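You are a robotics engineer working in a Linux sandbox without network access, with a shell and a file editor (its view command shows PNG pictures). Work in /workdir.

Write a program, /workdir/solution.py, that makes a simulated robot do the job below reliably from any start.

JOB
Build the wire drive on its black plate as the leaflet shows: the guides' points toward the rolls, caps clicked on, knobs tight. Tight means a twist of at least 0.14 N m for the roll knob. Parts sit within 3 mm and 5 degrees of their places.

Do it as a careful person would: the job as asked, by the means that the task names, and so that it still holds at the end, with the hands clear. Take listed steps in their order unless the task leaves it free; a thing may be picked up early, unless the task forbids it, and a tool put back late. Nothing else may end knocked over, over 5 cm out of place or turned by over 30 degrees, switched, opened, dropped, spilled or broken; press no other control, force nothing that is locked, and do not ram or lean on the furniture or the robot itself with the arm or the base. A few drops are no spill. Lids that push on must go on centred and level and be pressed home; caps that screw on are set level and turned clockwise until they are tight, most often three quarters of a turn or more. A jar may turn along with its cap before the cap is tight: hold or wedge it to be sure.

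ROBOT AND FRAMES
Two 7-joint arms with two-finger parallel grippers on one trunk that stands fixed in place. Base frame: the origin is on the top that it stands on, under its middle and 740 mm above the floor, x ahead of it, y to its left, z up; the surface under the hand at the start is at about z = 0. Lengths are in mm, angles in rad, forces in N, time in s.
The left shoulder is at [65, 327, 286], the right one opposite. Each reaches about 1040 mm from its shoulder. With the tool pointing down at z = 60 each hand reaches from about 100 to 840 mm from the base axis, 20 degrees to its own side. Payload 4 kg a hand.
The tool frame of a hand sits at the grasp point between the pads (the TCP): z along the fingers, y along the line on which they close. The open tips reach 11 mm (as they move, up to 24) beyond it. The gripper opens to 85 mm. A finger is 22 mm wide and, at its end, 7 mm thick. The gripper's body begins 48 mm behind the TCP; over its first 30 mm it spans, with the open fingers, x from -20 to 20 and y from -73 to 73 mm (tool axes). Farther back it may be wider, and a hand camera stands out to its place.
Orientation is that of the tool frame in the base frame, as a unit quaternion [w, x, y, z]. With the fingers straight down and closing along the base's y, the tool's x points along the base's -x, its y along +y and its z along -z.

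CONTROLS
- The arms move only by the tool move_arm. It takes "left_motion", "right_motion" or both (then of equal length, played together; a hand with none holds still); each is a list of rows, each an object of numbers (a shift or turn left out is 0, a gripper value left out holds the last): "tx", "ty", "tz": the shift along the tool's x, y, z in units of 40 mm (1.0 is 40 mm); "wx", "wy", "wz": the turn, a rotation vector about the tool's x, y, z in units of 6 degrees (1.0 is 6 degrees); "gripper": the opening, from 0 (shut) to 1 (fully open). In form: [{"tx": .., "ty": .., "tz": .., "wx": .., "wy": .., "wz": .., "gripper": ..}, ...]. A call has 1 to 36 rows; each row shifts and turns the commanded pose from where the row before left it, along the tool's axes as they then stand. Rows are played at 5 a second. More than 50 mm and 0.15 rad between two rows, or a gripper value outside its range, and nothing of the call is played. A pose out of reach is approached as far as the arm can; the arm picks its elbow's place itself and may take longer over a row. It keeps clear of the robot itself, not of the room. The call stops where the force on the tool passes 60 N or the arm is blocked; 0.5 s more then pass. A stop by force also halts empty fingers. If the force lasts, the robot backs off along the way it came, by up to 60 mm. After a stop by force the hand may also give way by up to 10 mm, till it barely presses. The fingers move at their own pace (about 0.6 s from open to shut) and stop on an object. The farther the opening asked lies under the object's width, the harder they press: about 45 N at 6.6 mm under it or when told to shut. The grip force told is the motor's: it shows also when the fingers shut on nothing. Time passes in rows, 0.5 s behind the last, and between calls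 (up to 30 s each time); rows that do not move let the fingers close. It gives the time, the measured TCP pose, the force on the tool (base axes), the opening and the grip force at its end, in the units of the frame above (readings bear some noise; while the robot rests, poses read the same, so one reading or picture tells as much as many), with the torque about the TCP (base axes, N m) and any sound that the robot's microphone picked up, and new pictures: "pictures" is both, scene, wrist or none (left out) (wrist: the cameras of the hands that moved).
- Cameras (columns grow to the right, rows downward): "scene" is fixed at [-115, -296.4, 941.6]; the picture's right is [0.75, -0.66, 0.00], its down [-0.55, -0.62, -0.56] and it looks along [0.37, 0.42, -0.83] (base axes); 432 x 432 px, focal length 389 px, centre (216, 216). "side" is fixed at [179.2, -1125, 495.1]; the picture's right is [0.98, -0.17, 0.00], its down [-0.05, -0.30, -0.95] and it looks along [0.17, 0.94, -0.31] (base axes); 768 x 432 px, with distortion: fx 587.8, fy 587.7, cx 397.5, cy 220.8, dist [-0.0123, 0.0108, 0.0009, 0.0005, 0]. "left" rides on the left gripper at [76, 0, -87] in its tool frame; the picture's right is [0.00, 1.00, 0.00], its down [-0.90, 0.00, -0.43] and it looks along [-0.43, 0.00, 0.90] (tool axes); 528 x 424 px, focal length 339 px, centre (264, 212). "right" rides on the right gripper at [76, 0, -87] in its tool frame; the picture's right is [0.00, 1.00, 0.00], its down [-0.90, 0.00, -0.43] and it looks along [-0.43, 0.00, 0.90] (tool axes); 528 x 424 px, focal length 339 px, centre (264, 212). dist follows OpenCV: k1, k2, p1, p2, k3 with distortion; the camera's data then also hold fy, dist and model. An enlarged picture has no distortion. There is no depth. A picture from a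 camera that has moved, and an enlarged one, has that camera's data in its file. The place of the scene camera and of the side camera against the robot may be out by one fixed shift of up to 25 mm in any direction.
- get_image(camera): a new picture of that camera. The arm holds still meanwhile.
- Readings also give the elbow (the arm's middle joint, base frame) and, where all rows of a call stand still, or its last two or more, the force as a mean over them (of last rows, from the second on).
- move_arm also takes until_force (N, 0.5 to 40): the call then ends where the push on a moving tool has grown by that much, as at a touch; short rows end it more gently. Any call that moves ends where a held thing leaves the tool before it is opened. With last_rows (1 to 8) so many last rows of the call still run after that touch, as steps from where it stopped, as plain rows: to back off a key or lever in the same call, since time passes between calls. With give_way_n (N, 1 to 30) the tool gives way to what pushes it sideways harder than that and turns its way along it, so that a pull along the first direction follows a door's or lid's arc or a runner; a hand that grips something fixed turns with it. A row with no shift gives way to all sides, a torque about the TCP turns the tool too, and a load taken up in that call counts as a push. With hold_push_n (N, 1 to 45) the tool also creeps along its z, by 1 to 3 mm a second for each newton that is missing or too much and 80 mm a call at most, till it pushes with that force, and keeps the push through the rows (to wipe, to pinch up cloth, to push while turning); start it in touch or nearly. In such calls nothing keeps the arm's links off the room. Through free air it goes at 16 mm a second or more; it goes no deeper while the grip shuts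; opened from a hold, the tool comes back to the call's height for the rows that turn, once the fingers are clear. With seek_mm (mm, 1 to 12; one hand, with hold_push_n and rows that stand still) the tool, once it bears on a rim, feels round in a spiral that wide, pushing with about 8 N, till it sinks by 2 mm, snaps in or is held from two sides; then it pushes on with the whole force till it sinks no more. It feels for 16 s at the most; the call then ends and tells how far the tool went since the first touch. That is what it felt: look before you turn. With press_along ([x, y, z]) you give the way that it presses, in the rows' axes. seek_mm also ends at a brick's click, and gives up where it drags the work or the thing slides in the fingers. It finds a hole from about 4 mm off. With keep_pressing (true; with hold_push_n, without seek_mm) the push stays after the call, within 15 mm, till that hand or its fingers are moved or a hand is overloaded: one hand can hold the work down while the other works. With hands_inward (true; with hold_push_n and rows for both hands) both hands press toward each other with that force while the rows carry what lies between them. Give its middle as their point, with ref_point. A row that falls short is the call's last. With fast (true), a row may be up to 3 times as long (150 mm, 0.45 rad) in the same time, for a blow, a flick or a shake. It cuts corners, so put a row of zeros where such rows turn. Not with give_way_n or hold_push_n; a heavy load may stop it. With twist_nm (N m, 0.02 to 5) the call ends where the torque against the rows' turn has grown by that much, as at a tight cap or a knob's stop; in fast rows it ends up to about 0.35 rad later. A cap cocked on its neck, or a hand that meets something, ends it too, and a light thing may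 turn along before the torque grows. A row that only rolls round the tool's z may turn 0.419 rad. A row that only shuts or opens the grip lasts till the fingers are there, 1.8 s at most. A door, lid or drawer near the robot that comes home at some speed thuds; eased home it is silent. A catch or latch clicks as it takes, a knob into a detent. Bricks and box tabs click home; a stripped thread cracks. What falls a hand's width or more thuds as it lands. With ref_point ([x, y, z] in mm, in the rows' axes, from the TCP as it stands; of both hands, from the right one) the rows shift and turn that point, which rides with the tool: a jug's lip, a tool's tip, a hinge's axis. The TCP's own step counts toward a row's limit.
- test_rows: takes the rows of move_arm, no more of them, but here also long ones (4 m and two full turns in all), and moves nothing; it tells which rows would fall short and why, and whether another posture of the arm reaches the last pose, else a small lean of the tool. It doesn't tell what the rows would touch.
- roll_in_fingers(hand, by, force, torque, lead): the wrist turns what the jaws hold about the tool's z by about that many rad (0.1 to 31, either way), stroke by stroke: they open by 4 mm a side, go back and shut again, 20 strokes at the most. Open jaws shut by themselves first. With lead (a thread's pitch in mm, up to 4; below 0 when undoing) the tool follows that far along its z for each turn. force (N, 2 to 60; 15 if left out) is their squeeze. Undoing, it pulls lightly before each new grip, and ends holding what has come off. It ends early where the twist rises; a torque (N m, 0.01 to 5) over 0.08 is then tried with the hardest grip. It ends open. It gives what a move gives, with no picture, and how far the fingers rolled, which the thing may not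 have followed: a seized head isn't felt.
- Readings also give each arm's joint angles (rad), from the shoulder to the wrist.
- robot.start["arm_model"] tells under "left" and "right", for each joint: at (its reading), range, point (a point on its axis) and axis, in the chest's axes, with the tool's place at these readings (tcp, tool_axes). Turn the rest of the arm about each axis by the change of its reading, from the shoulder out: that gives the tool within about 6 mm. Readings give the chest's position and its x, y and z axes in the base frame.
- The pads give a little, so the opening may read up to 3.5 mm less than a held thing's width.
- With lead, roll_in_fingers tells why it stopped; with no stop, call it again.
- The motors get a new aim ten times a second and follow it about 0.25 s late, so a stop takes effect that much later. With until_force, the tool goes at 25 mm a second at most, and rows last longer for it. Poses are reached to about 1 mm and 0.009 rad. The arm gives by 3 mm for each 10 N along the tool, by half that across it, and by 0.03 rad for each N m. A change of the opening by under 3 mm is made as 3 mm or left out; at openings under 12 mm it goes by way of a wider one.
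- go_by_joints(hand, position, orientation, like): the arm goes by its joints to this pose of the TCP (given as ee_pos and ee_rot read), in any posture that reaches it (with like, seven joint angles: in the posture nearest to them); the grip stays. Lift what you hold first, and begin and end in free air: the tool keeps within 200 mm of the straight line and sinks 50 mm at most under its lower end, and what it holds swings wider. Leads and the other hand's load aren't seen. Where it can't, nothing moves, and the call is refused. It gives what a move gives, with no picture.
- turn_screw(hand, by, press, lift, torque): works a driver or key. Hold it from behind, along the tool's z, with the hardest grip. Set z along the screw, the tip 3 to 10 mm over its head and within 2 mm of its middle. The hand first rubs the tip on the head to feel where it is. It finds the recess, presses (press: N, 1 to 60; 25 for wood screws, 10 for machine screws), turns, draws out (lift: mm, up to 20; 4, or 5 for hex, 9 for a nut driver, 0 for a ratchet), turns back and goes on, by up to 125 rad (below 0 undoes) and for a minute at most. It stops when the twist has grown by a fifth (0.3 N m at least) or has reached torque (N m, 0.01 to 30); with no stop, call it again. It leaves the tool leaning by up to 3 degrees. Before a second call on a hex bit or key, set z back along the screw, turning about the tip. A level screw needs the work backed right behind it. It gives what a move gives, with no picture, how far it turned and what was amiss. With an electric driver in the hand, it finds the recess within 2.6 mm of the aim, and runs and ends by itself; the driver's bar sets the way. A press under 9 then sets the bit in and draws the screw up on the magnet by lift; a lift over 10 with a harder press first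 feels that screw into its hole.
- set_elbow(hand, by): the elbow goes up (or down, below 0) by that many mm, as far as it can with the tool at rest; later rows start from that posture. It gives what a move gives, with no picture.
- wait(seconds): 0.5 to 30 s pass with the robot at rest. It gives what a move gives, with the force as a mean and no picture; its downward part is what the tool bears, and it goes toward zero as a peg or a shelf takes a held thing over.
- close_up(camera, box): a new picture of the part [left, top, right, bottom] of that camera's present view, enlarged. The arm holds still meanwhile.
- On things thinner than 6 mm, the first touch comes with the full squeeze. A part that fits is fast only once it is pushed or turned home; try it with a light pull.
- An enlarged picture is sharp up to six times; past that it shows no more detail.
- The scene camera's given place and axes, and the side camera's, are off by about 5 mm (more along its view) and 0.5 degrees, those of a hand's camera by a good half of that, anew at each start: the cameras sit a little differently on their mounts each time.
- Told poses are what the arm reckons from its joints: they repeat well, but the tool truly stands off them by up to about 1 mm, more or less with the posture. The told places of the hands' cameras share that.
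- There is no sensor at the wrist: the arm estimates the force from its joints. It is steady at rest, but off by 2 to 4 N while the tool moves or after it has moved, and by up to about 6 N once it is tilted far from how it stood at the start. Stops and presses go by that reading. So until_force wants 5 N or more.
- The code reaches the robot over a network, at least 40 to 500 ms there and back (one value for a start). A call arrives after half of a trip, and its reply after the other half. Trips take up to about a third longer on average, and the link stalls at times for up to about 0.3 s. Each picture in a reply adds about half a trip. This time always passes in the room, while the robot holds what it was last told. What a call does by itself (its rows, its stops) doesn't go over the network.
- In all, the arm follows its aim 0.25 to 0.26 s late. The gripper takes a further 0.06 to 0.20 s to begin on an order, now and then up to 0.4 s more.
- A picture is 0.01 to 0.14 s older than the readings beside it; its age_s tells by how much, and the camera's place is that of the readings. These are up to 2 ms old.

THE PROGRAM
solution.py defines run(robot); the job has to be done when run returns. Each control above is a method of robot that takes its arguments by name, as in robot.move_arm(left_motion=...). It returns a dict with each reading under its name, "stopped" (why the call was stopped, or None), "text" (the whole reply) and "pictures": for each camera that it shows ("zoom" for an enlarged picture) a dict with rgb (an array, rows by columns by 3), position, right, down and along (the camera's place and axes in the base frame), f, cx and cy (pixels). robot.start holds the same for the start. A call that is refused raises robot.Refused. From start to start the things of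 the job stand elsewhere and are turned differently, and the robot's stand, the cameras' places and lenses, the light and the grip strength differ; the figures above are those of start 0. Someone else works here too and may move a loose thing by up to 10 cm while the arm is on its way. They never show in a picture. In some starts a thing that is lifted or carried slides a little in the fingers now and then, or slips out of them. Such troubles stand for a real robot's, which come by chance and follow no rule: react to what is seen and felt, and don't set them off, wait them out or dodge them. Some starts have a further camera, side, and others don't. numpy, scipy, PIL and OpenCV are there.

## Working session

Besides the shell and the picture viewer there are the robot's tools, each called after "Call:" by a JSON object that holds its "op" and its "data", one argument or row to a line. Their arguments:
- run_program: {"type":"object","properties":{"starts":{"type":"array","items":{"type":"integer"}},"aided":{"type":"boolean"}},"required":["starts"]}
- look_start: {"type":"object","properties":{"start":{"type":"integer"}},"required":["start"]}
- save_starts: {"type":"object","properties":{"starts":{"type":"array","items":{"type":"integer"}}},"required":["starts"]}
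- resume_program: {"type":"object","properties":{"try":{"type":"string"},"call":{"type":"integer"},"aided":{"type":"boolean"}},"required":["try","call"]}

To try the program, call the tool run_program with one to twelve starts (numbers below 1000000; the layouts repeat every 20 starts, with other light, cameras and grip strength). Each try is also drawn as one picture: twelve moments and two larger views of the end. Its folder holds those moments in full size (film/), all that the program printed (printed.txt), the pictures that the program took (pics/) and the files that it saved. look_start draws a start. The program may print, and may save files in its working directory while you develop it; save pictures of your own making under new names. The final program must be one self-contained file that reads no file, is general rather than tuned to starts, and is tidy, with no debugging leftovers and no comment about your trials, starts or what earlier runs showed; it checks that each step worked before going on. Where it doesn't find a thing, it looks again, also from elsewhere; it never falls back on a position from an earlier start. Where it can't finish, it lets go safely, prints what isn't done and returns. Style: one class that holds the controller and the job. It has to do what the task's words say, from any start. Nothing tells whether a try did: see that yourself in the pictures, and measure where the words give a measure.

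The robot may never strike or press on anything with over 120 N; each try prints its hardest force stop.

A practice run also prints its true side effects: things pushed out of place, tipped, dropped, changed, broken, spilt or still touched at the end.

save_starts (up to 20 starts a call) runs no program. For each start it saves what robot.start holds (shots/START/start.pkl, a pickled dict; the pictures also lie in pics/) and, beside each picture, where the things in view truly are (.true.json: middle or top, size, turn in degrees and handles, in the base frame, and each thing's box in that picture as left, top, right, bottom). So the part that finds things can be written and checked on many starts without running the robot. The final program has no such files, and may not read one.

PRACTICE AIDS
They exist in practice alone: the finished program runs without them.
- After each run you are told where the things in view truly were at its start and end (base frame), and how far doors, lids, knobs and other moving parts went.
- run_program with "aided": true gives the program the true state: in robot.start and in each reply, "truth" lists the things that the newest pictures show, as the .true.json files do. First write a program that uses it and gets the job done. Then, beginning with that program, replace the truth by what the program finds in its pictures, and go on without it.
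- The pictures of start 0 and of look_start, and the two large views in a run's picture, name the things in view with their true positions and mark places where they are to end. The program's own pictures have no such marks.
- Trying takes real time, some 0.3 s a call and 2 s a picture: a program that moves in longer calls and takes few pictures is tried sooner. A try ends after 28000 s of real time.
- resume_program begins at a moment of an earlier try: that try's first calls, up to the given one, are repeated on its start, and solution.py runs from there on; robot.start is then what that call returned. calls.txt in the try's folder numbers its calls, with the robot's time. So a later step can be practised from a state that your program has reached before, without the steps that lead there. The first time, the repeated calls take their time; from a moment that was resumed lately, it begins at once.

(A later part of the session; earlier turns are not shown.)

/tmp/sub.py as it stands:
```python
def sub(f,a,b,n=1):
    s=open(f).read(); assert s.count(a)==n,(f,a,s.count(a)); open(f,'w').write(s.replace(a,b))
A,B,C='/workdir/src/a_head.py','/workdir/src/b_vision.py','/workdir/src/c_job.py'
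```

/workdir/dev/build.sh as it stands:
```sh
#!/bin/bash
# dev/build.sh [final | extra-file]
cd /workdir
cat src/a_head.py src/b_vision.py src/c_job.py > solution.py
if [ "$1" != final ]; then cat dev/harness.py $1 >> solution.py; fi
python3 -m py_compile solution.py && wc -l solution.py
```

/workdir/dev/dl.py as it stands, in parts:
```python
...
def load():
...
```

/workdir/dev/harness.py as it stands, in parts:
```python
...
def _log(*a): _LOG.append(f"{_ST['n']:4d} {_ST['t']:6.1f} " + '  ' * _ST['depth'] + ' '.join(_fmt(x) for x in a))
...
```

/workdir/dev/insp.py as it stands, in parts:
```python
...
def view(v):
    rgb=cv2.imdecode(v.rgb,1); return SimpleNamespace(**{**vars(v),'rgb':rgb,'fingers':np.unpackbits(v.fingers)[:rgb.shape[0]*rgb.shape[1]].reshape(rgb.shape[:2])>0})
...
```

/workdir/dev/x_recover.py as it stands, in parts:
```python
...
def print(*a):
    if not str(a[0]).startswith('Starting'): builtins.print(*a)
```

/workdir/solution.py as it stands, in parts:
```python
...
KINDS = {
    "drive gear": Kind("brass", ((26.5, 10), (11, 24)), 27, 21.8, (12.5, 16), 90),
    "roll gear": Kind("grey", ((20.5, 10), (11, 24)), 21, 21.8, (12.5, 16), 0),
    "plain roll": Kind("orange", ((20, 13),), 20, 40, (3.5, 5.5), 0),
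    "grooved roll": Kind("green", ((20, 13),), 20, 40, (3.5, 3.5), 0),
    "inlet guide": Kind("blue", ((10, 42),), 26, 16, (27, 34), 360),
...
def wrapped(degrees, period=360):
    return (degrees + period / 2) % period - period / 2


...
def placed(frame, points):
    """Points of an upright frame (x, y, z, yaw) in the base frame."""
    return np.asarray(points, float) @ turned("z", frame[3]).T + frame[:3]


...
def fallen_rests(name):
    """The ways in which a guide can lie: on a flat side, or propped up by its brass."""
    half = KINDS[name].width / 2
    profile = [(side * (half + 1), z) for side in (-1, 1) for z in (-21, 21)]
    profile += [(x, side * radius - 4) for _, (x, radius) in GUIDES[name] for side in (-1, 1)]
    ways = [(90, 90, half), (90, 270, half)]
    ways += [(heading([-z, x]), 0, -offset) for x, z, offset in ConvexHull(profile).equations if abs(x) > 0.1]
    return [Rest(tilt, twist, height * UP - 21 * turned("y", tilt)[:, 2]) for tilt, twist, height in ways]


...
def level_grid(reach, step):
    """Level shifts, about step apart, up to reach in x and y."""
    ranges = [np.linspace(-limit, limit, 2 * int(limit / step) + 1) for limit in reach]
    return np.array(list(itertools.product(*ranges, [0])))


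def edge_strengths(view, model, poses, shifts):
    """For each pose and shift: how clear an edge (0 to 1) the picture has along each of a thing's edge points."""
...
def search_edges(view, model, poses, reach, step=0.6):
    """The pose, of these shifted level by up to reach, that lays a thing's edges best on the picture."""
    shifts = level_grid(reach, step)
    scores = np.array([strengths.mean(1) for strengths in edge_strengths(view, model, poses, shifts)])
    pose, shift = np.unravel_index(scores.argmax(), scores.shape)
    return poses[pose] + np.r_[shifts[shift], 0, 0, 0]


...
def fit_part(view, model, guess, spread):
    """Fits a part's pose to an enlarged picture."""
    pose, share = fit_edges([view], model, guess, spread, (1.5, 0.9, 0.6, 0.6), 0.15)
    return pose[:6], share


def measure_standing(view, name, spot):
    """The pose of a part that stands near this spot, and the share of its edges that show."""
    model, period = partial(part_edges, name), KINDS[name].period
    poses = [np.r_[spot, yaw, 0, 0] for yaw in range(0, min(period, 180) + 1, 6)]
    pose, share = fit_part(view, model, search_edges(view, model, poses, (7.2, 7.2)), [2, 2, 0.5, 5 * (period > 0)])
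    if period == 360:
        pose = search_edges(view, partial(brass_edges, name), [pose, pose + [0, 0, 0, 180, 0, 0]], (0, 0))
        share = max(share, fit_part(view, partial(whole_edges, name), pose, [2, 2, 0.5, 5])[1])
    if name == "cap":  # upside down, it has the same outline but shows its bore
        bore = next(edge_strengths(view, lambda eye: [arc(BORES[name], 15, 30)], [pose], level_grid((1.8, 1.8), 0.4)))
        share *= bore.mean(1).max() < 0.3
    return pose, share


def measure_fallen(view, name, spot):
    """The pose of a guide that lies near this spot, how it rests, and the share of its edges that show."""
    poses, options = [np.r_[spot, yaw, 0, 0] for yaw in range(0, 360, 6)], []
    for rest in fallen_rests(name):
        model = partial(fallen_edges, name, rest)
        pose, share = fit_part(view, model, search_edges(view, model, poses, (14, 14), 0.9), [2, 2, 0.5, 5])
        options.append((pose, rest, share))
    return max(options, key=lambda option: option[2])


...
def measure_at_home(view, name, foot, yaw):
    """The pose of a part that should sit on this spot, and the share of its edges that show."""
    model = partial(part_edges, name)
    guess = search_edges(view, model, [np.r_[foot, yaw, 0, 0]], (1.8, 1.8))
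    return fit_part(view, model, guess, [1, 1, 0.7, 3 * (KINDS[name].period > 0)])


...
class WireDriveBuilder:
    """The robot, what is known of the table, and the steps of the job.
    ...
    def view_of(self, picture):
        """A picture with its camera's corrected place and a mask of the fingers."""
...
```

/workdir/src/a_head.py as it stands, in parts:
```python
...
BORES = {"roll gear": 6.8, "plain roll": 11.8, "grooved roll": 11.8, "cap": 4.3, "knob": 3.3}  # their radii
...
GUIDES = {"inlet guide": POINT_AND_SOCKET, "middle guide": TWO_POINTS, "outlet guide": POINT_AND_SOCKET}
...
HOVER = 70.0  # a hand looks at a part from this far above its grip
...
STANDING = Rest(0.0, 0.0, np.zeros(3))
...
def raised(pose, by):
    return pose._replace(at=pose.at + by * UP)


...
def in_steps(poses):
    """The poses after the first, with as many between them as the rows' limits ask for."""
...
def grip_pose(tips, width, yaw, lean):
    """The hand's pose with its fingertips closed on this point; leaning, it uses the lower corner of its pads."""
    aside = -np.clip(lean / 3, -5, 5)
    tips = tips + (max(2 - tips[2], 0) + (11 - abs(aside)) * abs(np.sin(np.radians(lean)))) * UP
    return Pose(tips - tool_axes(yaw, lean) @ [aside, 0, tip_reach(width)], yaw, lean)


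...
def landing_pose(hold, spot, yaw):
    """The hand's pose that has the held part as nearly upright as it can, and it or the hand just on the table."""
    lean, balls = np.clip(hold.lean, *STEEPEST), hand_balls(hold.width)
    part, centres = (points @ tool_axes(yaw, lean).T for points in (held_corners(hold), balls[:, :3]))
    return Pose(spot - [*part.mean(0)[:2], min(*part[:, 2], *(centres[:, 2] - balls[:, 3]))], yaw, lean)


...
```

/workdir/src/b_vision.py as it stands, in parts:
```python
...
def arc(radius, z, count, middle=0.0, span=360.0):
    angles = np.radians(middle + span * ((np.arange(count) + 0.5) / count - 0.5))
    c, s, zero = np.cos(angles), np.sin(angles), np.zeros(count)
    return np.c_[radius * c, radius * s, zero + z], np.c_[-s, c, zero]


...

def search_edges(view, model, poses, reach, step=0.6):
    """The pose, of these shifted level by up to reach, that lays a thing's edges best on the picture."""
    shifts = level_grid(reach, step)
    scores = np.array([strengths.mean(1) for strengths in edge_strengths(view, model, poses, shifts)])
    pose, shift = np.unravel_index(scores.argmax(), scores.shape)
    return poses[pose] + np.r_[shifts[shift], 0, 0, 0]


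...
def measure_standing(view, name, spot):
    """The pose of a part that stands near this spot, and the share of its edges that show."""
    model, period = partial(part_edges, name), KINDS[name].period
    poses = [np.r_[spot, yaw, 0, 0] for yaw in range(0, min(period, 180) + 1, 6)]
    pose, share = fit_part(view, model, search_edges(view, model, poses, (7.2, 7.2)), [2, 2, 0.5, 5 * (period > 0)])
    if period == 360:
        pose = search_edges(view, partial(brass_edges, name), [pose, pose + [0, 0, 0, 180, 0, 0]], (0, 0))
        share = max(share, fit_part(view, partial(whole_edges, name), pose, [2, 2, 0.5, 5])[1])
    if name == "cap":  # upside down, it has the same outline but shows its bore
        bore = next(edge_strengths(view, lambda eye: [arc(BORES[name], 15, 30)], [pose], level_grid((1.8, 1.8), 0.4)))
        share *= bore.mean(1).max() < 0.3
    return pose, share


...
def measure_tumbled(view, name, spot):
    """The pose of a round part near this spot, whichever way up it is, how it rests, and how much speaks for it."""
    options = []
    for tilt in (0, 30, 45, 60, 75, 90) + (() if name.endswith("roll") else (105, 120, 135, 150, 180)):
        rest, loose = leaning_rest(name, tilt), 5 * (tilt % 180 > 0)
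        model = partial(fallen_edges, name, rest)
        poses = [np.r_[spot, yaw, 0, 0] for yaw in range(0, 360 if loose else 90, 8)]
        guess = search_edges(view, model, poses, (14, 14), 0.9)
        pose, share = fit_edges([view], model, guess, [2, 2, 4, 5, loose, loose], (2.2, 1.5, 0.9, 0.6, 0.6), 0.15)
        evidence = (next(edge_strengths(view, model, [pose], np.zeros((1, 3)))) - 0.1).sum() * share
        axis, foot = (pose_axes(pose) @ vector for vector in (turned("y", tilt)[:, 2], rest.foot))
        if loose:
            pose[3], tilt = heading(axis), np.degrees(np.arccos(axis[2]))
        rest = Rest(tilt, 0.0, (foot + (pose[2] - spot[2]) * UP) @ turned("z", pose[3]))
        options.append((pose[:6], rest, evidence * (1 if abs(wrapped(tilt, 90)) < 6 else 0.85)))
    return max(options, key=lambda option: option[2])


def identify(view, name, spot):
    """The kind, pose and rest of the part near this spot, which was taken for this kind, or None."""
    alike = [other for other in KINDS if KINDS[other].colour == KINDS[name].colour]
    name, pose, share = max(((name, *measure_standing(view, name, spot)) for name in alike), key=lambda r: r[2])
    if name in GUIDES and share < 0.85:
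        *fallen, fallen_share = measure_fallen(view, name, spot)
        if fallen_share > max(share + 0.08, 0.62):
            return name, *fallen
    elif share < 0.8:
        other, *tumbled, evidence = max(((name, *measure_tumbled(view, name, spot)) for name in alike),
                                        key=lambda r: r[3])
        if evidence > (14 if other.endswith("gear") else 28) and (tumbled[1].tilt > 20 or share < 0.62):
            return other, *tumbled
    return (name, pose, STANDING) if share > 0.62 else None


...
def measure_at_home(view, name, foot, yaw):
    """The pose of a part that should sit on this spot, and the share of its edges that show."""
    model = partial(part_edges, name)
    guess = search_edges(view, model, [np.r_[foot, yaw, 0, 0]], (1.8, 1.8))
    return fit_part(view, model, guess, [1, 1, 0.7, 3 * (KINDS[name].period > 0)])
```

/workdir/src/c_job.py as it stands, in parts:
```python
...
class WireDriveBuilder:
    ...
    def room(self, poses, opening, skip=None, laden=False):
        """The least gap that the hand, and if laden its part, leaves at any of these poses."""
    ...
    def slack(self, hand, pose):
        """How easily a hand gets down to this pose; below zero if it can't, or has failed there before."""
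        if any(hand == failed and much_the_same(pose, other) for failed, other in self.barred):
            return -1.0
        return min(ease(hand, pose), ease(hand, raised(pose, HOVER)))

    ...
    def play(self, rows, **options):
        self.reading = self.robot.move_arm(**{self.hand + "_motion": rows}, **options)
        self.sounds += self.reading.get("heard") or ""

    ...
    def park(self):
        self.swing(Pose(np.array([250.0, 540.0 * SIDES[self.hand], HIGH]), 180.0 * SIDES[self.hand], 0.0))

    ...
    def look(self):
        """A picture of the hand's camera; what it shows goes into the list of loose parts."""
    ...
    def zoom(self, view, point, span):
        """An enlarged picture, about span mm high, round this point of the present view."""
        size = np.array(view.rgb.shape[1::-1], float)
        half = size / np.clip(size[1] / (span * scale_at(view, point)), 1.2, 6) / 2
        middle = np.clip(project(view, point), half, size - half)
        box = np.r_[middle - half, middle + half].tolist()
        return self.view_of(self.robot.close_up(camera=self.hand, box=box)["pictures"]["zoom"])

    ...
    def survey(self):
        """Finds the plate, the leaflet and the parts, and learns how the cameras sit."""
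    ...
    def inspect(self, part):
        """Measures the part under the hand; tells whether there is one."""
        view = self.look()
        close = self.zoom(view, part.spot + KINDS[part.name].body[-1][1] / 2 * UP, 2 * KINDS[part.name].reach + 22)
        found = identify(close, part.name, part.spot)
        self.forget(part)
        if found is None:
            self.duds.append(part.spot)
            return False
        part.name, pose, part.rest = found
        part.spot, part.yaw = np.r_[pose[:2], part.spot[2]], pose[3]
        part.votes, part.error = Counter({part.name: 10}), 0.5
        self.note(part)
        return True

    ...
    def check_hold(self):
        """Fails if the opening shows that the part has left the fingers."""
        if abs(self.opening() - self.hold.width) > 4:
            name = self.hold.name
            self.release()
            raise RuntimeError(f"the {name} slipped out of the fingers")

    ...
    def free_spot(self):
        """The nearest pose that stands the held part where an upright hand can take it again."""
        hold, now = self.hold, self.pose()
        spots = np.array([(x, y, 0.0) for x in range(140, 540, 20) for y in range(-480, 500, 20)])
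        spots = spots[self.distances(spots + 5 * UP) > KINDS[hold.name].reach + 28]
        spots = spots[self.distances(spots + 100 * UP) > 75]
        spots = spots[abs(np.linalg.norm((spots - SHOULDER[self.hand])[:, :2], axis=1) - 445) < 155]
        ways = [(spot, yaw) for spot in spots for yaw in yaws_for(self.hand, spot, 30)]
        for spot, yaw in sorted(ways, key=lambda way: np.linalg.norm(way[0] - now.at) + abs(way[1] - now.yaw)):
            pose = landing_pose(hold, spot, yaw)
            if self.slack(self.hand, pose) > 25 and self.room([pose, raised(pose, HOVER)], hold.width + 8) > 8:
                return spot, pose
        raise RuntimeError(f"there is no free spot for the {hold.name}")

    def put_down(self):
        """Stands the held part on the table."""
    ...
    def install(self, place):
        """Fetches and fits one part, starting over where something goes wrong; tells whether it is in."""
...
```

```bash
cd /workdir; cp -r src dev/src_before_034; cat > /tmp/p1.py <<'EOF'
exec(open('/tmp/sub.py').read())
sub(B,'''    model, period = partial(part_edges, name), KINDS[name].period
    poses = [np.r_[spot, yaw, 0, 0] for yaw in range(0, min(period, 180) + 1, 6)]
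    pose, share = fit_part(view, model, search_edges(view, model, poses, (7.2, 7.2)), [2, 2, 0.5, 5 * (period > 0)])
    if period == 360:
        pose = search_edges(view, partial(brass_edges, name), [pose, pose + [0, 0, 0, 180, 0, 0]], (0, 0))
        share = max(share, fit_part(view, partial(whole_edges, name), pose, [2, 2, 0.5, 5])[1])
''','''    model, period = partial(whole_edges, name), KINDS[name].period
    poses = [np.r_[spot, yaw, 0, 0] for yaw in range(0, period or 1, 6)]
    pose, share = fit_part(view, model, search_edges(view, model, poses, (15, 15)), [2, 2, 0.5, 5 * (period > 0)])
''')
sub(B,'''search_edges(view, model, poses, (14, 14), 0.9), [2, 2, 0.5, 5])''','''search_edges(view, model, poses, (15, 15), 0.9), [2, 2, 0.5, 5])''')
sub(A,'''    """The ways in which a guide can lie: on a flat side, or propped up by its brass."""''','''    """The ways in which a guide can lie: on a flat side, on its head, or propped up by its brass."""''')
sub(A,'''.equations if abs(x) > 0.1]''','''.equations if z > -0.999]''')
EOF
python3 /tmp/p1.py; dev/build.sh final; python3 -c "
import solution as S, numpy as np
np.set_printoptions(suppress=True,precision=1)
for n in ('inlet guide','middle guide'): print([(round(r.tilt),r.twist,r.foot) for r in S.fallen_rests(n)])"
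cat > /tmp/e7.py <<'EOF'
import sys,pickle,time,numpy as np; sys.path.insert(0,'/workdir/dev'); sys.path.insert(0,'/workdir')
import insp, solution as S
from functools import partial
D=pickle.load(open('/workdir/data/insp.pkl','rb'))
k=int(sys.argv[1]); out=[]
def old(view,name,spot):
    model, period = partial(S.part_edges, name), S.KINDS[name].period
    poses = [np.r_[spot, yaw, 0, 0] for yaw in range(0, min(period, 180) + 1, 6)]
    return S.fit_part(view, model, S.search_edges(view, model, poses, (7.2, 7.2)), [2, 2, 0.5, 5 * (period > 0)])
N={o[0]:o for j in (0,1) for o in pickle.load(open(f'/tmp/e5_{j}.pkl','rb'))}
for i,d in enumerate(D):
    if i%2!=k: continue
    v=insp.view(d['close']); t=time.time()
    if 'guide' in d['name']:
        if N[i][6][1]<0.86: out.append((i,d['run'],d['n'],d['name'],d['said'],N[i][6][:2],S.measure_fallen(v,d['name'],d['spot'])))
    else:
        model=partial(S.part_edges,d['name']); period=S.KINDS[d['name']].period
        poses = [np.r_[d['spot'], yaw, 0, 0] for yaw in range(0, period or 1, 6)]
        new=S.fit_part(v, model, S.search_edges(v, model, poses, (15, 15)), [2, 2, 0.5, 5 * (period > 0)])
        out.append((i,d['run'],d['n'],d['name'],d['said'],old(v,d['name'],d['spot']),new))
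pickle.dump(out,open(f'/tmp/e7_{k}.pkl','wb'))
EOF
time (OMP_NUM_THREADS=1 python3 /tmp/e7.py 0 & OMP_NUM_THREADS=1 python3 /tmp/e7.py 1; wait)
cat > /tmp/e8.py <<'EOF'
import pickle,numpy as np,sys; sys.path.insert(0,'/workdir')
np.set_printoptions(suppress=True,precision=0)
N={o[0]:o for k in (0,1) for o in pickle.load(open(f'/tmp/e7_{k}.pkl','rb'))}
g=[]
for i in sorted(N):
    _,run,n,name,said,a,b=N[i]
    if 'guide' in name: g.append('%d:%s %.2f/%.2f(%d)'%(i,name[0],a[1],b[2],b[1].tilt))
    elif np.linalg.norm(a[0][:2]-b[0][:2])>1 and max(a[1],b[1])>0.6: print(i,run,name,said[:8],said[-14:],a[0][:2],'%.2f'%a[1],b[0][:2],'%.2f'%b[1])
print('  '.join(g))
EOF
python3 /tmp/e8.py
```

```text
1574 solution.py
[(90, 90, array([-21.,   0.,   8.])), (90, 270, array([-21.,   0.,   8.])), (45, 0, array([-14.8,   0. ,   6.3])), (-90, 0, array([21.,  0., 19.])), (-118, 0, array([18.6,  0. , 27.5])), (180, 0, array([-0.,  0., 42.])), (-48, 0, array([15.5,  0. ,  6.7])), (90, 0, array([-21.,   0.,  25.])), (124, 0, array([-17.5,   0. ,  30.8]))]
[(90, 90, array([-21.,   0.,   6.])), (90, 270, array([-21.,   0.,   6.])), (-53, 0, array([16.8,  0. ,  5.6])), (-90, 0, array([21.,  0., 19.])), (-117, 0, array([18.8,  0. , 25.1])), (180, 0, array([-0.,  0., 42.])), (53, 0, array([-16.8,   0. ,   5.6])), (90, 0, array([-21.,   0.,  19.])), (117, 0, array([-18.8,   0. ,  25.1]))]
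821 030_start14 roll gear  [True < 320.4  16.3]>] [321.  20.] 0.53 [320.  16.] 0.85
918 031_start12 roll gear  [True < 56.4] T119/0>] [490.  53.] 0.68 [483.  51.] 0.61
958 031_start13 roll gear  [True < 356.1 291.7]>] [358. 287.] 0.57 [356. 292.] 0.98
1027 031_start9 drive gear  [True < 348.1  75.6]>] [345.  69.] 0.70 [335.  62.] 0.69
1059 032_start0 roll gear  [True < 57.9] T119/0>] [462. 139.] 0.63 [461. 159.] 0.49
1076 032_start10 roll gear  [False  415.6 -24.3]>] [414.  50.] 0.53 [397.  65.] 0.88
1089 032_start10 plain roll  [True < 236.5 -83.9]>] [228. -93.] 0.48 [237. -84.] 0.91
1158 032_start6 drive gear  [True < 358.1 373.5]>] [372. 382.] 0.59 [367. 381.] 0.69
1172 032_start6 roll gear  [True <  50.1] T28/0>] [210.  53.] 0.59 [217.  44.] 0.64
1200 032_start8 roll gear  [True < 16.9] T106/0>] [430. 224.] 0.65 [434. 214.] 0.73
3:i 0.60/0.97(90)  4:i 0.54/0.63(-90)  6:m 0.20/0.54(90)  7:m 0.26/0.48(90)  8:m 0.21/0.49(90)  9:m 0.29/0.46(90)  10:m 0.29/0.47(90)  11:m 0.29/0.46(90)  12:m 0.30/0.47(90)  13:m 0.22/0.58(90)  14:m 0.29/0.50(90)  15:m 0.22/0.64(90)  16:o 0.48/0.98(90)  21:i 0.45/0.88(90)  23:o 0.59/0.98(90)  27:o 0.85/0.83(180)  28:i 0.48/0.81(90)  30:o 0.61/0.96(44)  35:i 0.40/0.60(90)  36:i 0.39/0.67(90)  41:i 0.56/0.96(90)  43:m 0.46/0.99(90)  45:o 0.49/0.99(90)  46:o 0.69/0.95(90)  51:i 0.46/0.98(90)  52:i 0.50/0.86(90)  54:m 0.48/0.99(90)  55:m 0.71/0.89(90)  58:o 0.52/0.81(90)  63:i 0.56/0.96(90)  65:m 0.43/1.00(90)  67:o 0.66/0.94(90)  72:i 0.45/0.89(90)  74:m 0.51/1.00(52)  76:o 0.73/1.00(90)  80:o 0.85/0.75(180)  81:i 0.45/0.86(-47)  83:m 0.59/0.66(-116)  84:m 0.41/0.73(90)  85:m 0.36/0.40(90)  86:m 0.58/0.84(90)  87:m 0.49/0.76(90)  88:m 0.65/1.00(180)  89:o 0.53/0.95(90)  94:i 0.56/0.94(90)  222:o 0.85/0.78(180)  378:o 0.83/0.75(180)  415:o 0.85/0.74(180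)  621:o 0.77/0.81(180)  833:i 0.58/0.77(90)  834:i 0.56/0.95(90)  835:i 0.42/0.89(90)  893:o 0.72/0.97(90)  936:i 0.61/0.97(90)  939:m 0.40/0.92(-116)  940:m 0.41/0.89(52)  977:o 0.73/0.95(90)  978:o 0.78/1.00(90)  1005:i 0.53/0.99(90)  1131:m 0.49/0.84(-52)  1185:m 0.25/0.40(-90)  1186:m 0.41/0.96(90)  1188:o 0.81/0.73(180)  1221:o 0.76/0.74(44)  1283:m 0.61/0.87(90)  1284:m 0.51/0.99(90)  1285:m 0.54/0.99(90)  1286:m 0.52/0.98(90)  1287:m 0.53/0.97(90)  1288:m 0.48/0.81(90)  1289:m 0.53/1.00(90)  1290:m 0.52/0.97(90)  1291:m 0.51/0.95(90)  1292:m 0.51/1.00(90)  1293:m 0.40/0.96(90)  1294:m 0.49/1.00(90)
real	6m4.092s
user	11m11.135s
sys	0m25.147s
```

```bash
cd /workdir; cat > /tmp/e9.py <<'EOF'
import sys,glob,re,pickle,cv2,numpy as np
sys.path.insert(0,'/workdir'); sys.path.insert(0,'/workdir/dev')
import solution as S
from functools import partial
from types import SimpleNamespace
num=lambda s:[float(x) for x in re.findall(r'-?\d+\.?\d*',s)]
res=[]
for d in sorted(glob.glob('/workdir/runs/02[456]*')+glob.glob('/workdir/runs/03*')):
    try: L=open(d+'/log.txt').read().split('\n'); R=[r for r in pickle.load(open(d+'/rec.pkl','rb')) if not isinstance(r[2],str)]
    except Exception: continue
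    b=S.WireDriveBuilder(SimpleNamespace(start=R[0][2])); cal=0
    for k,l in enumerate(L):
        w=l.split()
        if len(w)>2 and w[2]=='CALIBRATE':
            j=next(j for j in range(k,len(L)) if L[j].split()[2]=='='); v=num(L[j].split('=')[1])
            b.mount[['left','right'][cal]]=np.r_[v[4:7],np.array(v[7:10])/1000]; cal+=1; plate=np.array(v[:4])
        if len(w)>2 and w[2]=='CONFIRM' and w[-1]=='guide':
            n=int(w[0]); name=' '.join(w[3:])
            if R[n+2][0]!='close_up': continue
            b.hand=R[n+2][1]['camera']; b.reading=[r for r in R[:n+1] if b.hand+'_ee_pos' in r[2]][-1][2]
            pic=R[n+2][2]['pictures']['zoom']; v=b.view_of({**pic,'rgb':cv2.imdecode(pic['rgb'],1)})
            place=next(p for p in S.PLACES if p.name==name); foot=S.placed(plate,place.foot)
            pose,share=S.measure_at_home(v,name,foot,plate[3]+place.facing)
            rel=S.wrapped(b.pose().yaw-pose[3])
            m=[c.mean(1).max() for c in S.edge_strengths(v,partial(S.brass_edges,name),[pose,pose+[0,0,0,180,0,0],pose+[0,0,8,0,0,0]],S.level_grid((0.6,0.6),0.3))]
            res.append((name[:3],round(abs(rel)/90)*90,share,*m,d[-11:]))
import collections
G=collections.defaultdict(list)
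for r in res: G[r[:2]].append(r)
for k,rs in sorted(G.items()):
    a=np.array([r[2:6] for r in rs]); print(k,len(rs),'share min %.2f'%a[:,0].min(),'right',np.sort(a[:,1])[[0,min(1,len(rs)-1),-1]].round(2),'flipped',np.sort(a[:,2])[[0,max(-2,-len(rs)),-1]].round(2),'margin',np.sort(a[:,1]-a[:,2])[:3].round(2),'up8 max %.2f'%a[:,3].max(),[r[-1] for r in rs if k[0]!='mid' and r[3]-r[4]<0.1])
EOF
time python3 /tmp/e9.py
```

```text
('inl', 0) 11 share min 0.82 right [0.74 0.75 0.78] flipped [0.35 0.41 0.42] margin [0.34 0.34 0.35] up8 max 0.38 []
('inl', 90) 27 share min 0.82 right [0.61 0.62 0.71] flipped [0.17 0.26 0.26] margin [0.36 0.38 0.39] up8 max 0.43 []
('inl', 180) 13 share min 0.95 right [0.36 0.75 0.85] flipped [0.23 0.29 0.8 ] margin [-0.44  0.49  0.51] up8 max 0.58 ['033_start90']
('mid', 0) 2 share min 0.88 right [0.67 0.69 0.69] flipped [0.67 0.67 0.69] margin [-0.  0.] up8 max 0.46 []
('mid', 90) 30 share min 0.93 right [0.71 0.71 0.76] flipped [0.71 0.76 0.76] margin [-0. -0. -0.] up8 max 0.46 []
('mid', 180) 18 share min 0.80 right [0.64 0.64 0.7 ] flipped [0.64 0.7  0.7 ] margin [-0. -0. -0.] up8 max 0.53 []
('out', 0) 23 share min 0.92 right [0.65 0.65 0.75] flipped [0.37 0.42 0.43] margin [0.25 0.25 0.25] up8 max 0.38 []
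('out', 90) 17 share min 0.79 right [0.62 0.63 0.71] flipped [0.21 0.25 0.25] margin [0.37 0.38 0.39] up8 max 0.46 []
('out', 180) 9 share min 0.96 right [0.76 0.78 0.83] flipped [0.18 0.23 0.24] margin [0.53 0.54 0.55] up8 max 0.56 []
real	0m9.269s
user	0m8.229s
sys	0m1.136s
```

```bash
cd /workdir; cat > /tmp/p2.py <<'EOF'
exec(open('/tmp/sub.py').read())
sub(B,'''def search_edges(view, model, poses, reach, step=0.6):''','''def clearness(view, model, pose, reach):
    """How clear (0 to 1) a thing's edges show at this pose, or up to reach beside it."""
    return next(edge_strengths(view, model, [pose], level_grid((reach, reach), 0.3))).mean(1).max()


def search_edges(view, model, poses, reach, step=0.6):''')
sub(B,'''        bore = next(edge_strengths(view, lambda eye: [arc(BORES[name], 15, 30)], [pose], level_grid((1.8, 1.8), 0.4)))
        share *= bore.mean(1).max() < 0.3
''','''        share *= clearness(view, lambda eye: [arc(BORES[name], 15, 30)], pose, 1.8) < 0.3
''')
sub(B,'''        if fallen_share > max(share + 0.08, 0.62):
            return name, *fallen
''','''        if fallen_share > max(share + 0.08, 0.75):
            return name, *fallen
''')
sub(B,'''    return (name, pose, STANDING) if share > 0.62 else None''','''    return (name, pose, STANDING) if share > (0.75 if name in GUIDES else 0.62) else None''')
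sub(B,'''    return fit_part(view, model, guess, [1, 1, 0.7, 3 * (KINDS[name].period > 0)])''',
'''    pose, share = fit_part(view, model, guess, [1, 1, 0.7, 3 * (KINDS[name].period > 0)])
    if KINDS[name].period == 360:  # turned about, a guide's block looks the same but its brass doesn't
        brass = partial(brass_edges, name)
        share *= clearness(view, brass, pose, 0.6) > clearness(view, brass, pose + [0, 0, 0, 180, 0, 0], 0.6)
    return pose, share''')
sub(B,'''        guess = search_edges(view, model, poses, (14, 14), 0.9)''','''        guess = search_edges(view, model, poses, (15, 15), 0.9)''')
sub(C,'''        view = self.look()
        close = self.zoom(view, part.spot + KINDS''','''        part.error = max(part.error, 15)
        view = self.look()
        close = self.zoom(view, part.spot + KINDS''')
sub(C,'''        """The nearest pose that stands the held part where an upright hand can take it again."""''',
'''        """The nearest spot for the held part, and the pose, where the hand can take it again even if it topples."""''')
sub(C,'''            pose = landing_pose(hold, spot, yaw)
            if self.slack(self.hand, pose) > 25 and self.room([pose, raised(pose, HOVER)], hold.width + 8) > 8:
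                return spot, pose
''','''            pose = landing_pose(hold, spot, yaw)
            retake = grip_pose(spot, hold.width, yaw, np.clip(3 * (pose.lean - hold.lean), -30, 46))
            if min(self.slack(self.hand, pose), self.slack(self.hand, retake)) > 25:
                if self.room([pose, raised(pose, HOVER), retake], hold.width + 8) > 8:
                    return spot, pose
''')
EOF
python3 /tmp/p2.py; dev/build.sh final; cat dev/x_topple.py; cat dev/x_recover.py; grep -n "INSTALL outlet" -A45 runs/033_start84/log.txt | grep -v '> move\|fit_edges' | cut -c1-170 | head -30
```

```text
1585 solution.py
def _topple(b):
    b.survey()
    rng = np.random.default_rng(int(b.plate[0] * 100))
    for k, name in enumerate(GUIDES):
        try:
            mode = rng.choice(['A', 'B', 'drop'])
            grip = b.best_grip(name) or b.search(name)
            b.approach(grip)
            if not b.inspect(grip.part): continue
            part = grip.part
            b.barred = [Grip(0, part, b.hand, grip_pose(part.spot + 27 * UP, 16, yaw, lean), 0, 0) for lean in LEANS
                        for yaw in yaws_for(b.hand, part.spot, 180, part.yaw + (0 if mode == 'A' else 90))] if mode != 'drop' else []
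            if b.grip_on(part, [b.hand]) is None: b.barred = []
            b.grasp(part); b.barred = []
            tilt = rng.choice([-1, 1]) * (rng.uniform(15, 45) if mode == 'drop' else 36)
            b.hold = b.hold._replace(lean=b.hold.lean + tilt)
            spot, pose = b.free_spot()
            _log('SABOTAGE', name, mode, tilt, spot)
            b.carry(raised(pose, 90))
            if mode != 'drop':
                b.glide(raised(pose, 25)); b.glide(raised(pose, -3), until_force=6)
            b.release(); b.glide(raised(pose, 100))
            b.loose.append(new_part('cap', spot, 50))
            b.look_round()
        except RuntimeError as e:
            _log('sabotage failed', e); b.recover()
    b.loose = [p for p in b.loose if p.name not in GUIDES and p.error != 50]
    for hand, side in SIDES.items():
        b.use(hand)
        for x, y, yaw in SCANS[0]: b.scan(x, side * y, side * yaw)
    for place in PLACES[9:12]:
        print(place.name, b.install(place))
    b.park()
_MAIN = '_topple(b)'
def _let_fall(b, place, rng):
    path = b.way_to(raised(b.seats(place)[0], 58 - place.foot[2]))
    out = [(abs((p.at - b.plate[:3]) @ turned('z', b.plate[3])) - HOUSING[1])[:2].max() for p in path]
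    over = [k for k, o in enumerate(out) if o < 25]
    k = over[min(int(rng.exponential(1.0)), len(over) - 1)]
    rows = b.rows(path) + [{'tz': 0}] * 2
    rows[k]['gripper'] = (b.hold.width + 10) / 85
    b.play(rows)
    _log('DROPPED', place.kind, out[k])
_line_up = WireDriveBuilder.line_up; _DONE = {}
def _sab(self, place):
    rng = _DONE.setdefault('rng', np.random.default_rng(int(self.plate[0] * 100 + self.robot.start['right_ee_pos'][0] * 10) + _SEED))
    if place not in _DONE:
        _DONE[place] = 1
        if rng.random() < _PROB and self.seats(place):
            _let_fall(self, place, rng); self.check_hold()
    return _line_up(self, place)
WireDriveBuilder.line_up = _sab
_SEED, _PROB = 6, 0.3
import builtins
def print(*a):
    if not str(a[0]).startswith('Starting'): builtins.print(*a)
636: 295  577.2 INSTALL outlet guide
637- 295  577.2   PICK outlet guide G(17.8,<outlet guide [495.2  21.9]>,left,P(495.2,21.9,50.9,y105.0,l0.0),16,26)
639- 296  580.4     TRAVEL P(495.2,21.9,120.9,y105.0,l0.0)
641- 297  582.3     INSPECT <outlet guide [495.2  21.9]>
642- 298  582.3       > get_image
643- 299  582.3       > close_up
654- 299  582.3       = [True <outlet guide [486.2   8.5] T45/0>]
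655- 299  582.3     !! there is no room round the outlet guide
656- 299  582.3   RECOVER outlet guide
658- 300  590.1     LOOK_ROUND
659- 300  590.1       TRAVEL P(495.2,50.9,229.7,y90.0,l25.0)
661- 302  592.1       > get_image
662- 302  592.1   PICK outlet guide G(22.8,<outlet guide [463.3  37.7]>,left,P(463.3,37.7,50.9,y180.0,l0.0),16,26)
663- 302  592.1     TRAVEL P(463.3,37.7,120.9,y180.0,l0.0)
665- 303  597.1     INSPECT <outlet guide [463.3  37.7]>
666- 304  597.1       > get_image
667- 305  597.1       > close_up
670- 305  597.1       = [True <outlet guide [466.1  31.4]>]
671- 305  597.1     GRASP G(3.4,<outlet guide [466.1  31.4]>,left,P(467.1,31.5,59.6,y186.1,l-12.0),18,23)
673- 306  599.3       TRAVEL P(467.1,31.5,129.6,y186.1,l-12.0)
678- 310  607.2       = H(outlet guide,[12.   -0.   58.79],l-12.3,t-90.0,w18.0)
679- 310  607.2     = H(outlet guide,[12.   -0.   58.79],l-12.3,t-90.0,w18.0)
680- 310  607.2   PUT_DOWN
681- 310  607.2     TRAVEL P(460.8,160.0,130.0,y180.0,l-12.3)
```

```bash
cd /workdir; cat > dev/x_topple.py <<'EOF'
_grasp0 = WireDriveBuilder.grasp; _DONE = Counter(); _RNG = []
def _sab(self, grip):
    _grasp0(self, grip)
    name = grip.part.name
    if not _RNG: _RNG.append(np.random.default_rng(int(self.plate[0] * 100 + self.robot.start['right_ee_pos'][0] * 10) + _SEED))
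    rng = _RNG[0]
    _DONE[name] += 1
    if _DONE[name] == 1:
        p = self.pose()
        q = p._replace(at=p.at + np.r_[rng.uniform(-10, 10, 2), -rng.uniform(0, 30)], lean=p.lean + rng.uniform(-14, 14))
        rows = self.rows(in_steps([p, q])) + [{'tz': 0}] * 3
        rows[-4]['gripper'] = (self.hold.width + 10) / 85
        self.play(rows)
        _log('DROPPED', name, 0.0)
        self.check_hold()
WireDriveBuilder.grasp = _sab
_SEED = 1
PLACES = PLACES[9:12] + PLACES[:9] + PLACES[12:]
def _main(b):
    b.survey()
    for place in PLACES[:3]:
        builtins.print(place.name, b.install(place))
    b.park()
_MAIN = '_main(b)'
import builtins
def print(*a):
    if not str(a[0]).startswith('Starting'): builtins.print(*a)
EOF
dev/build.sh dev/x_topple.py
```

```text
1689 solution.py
```

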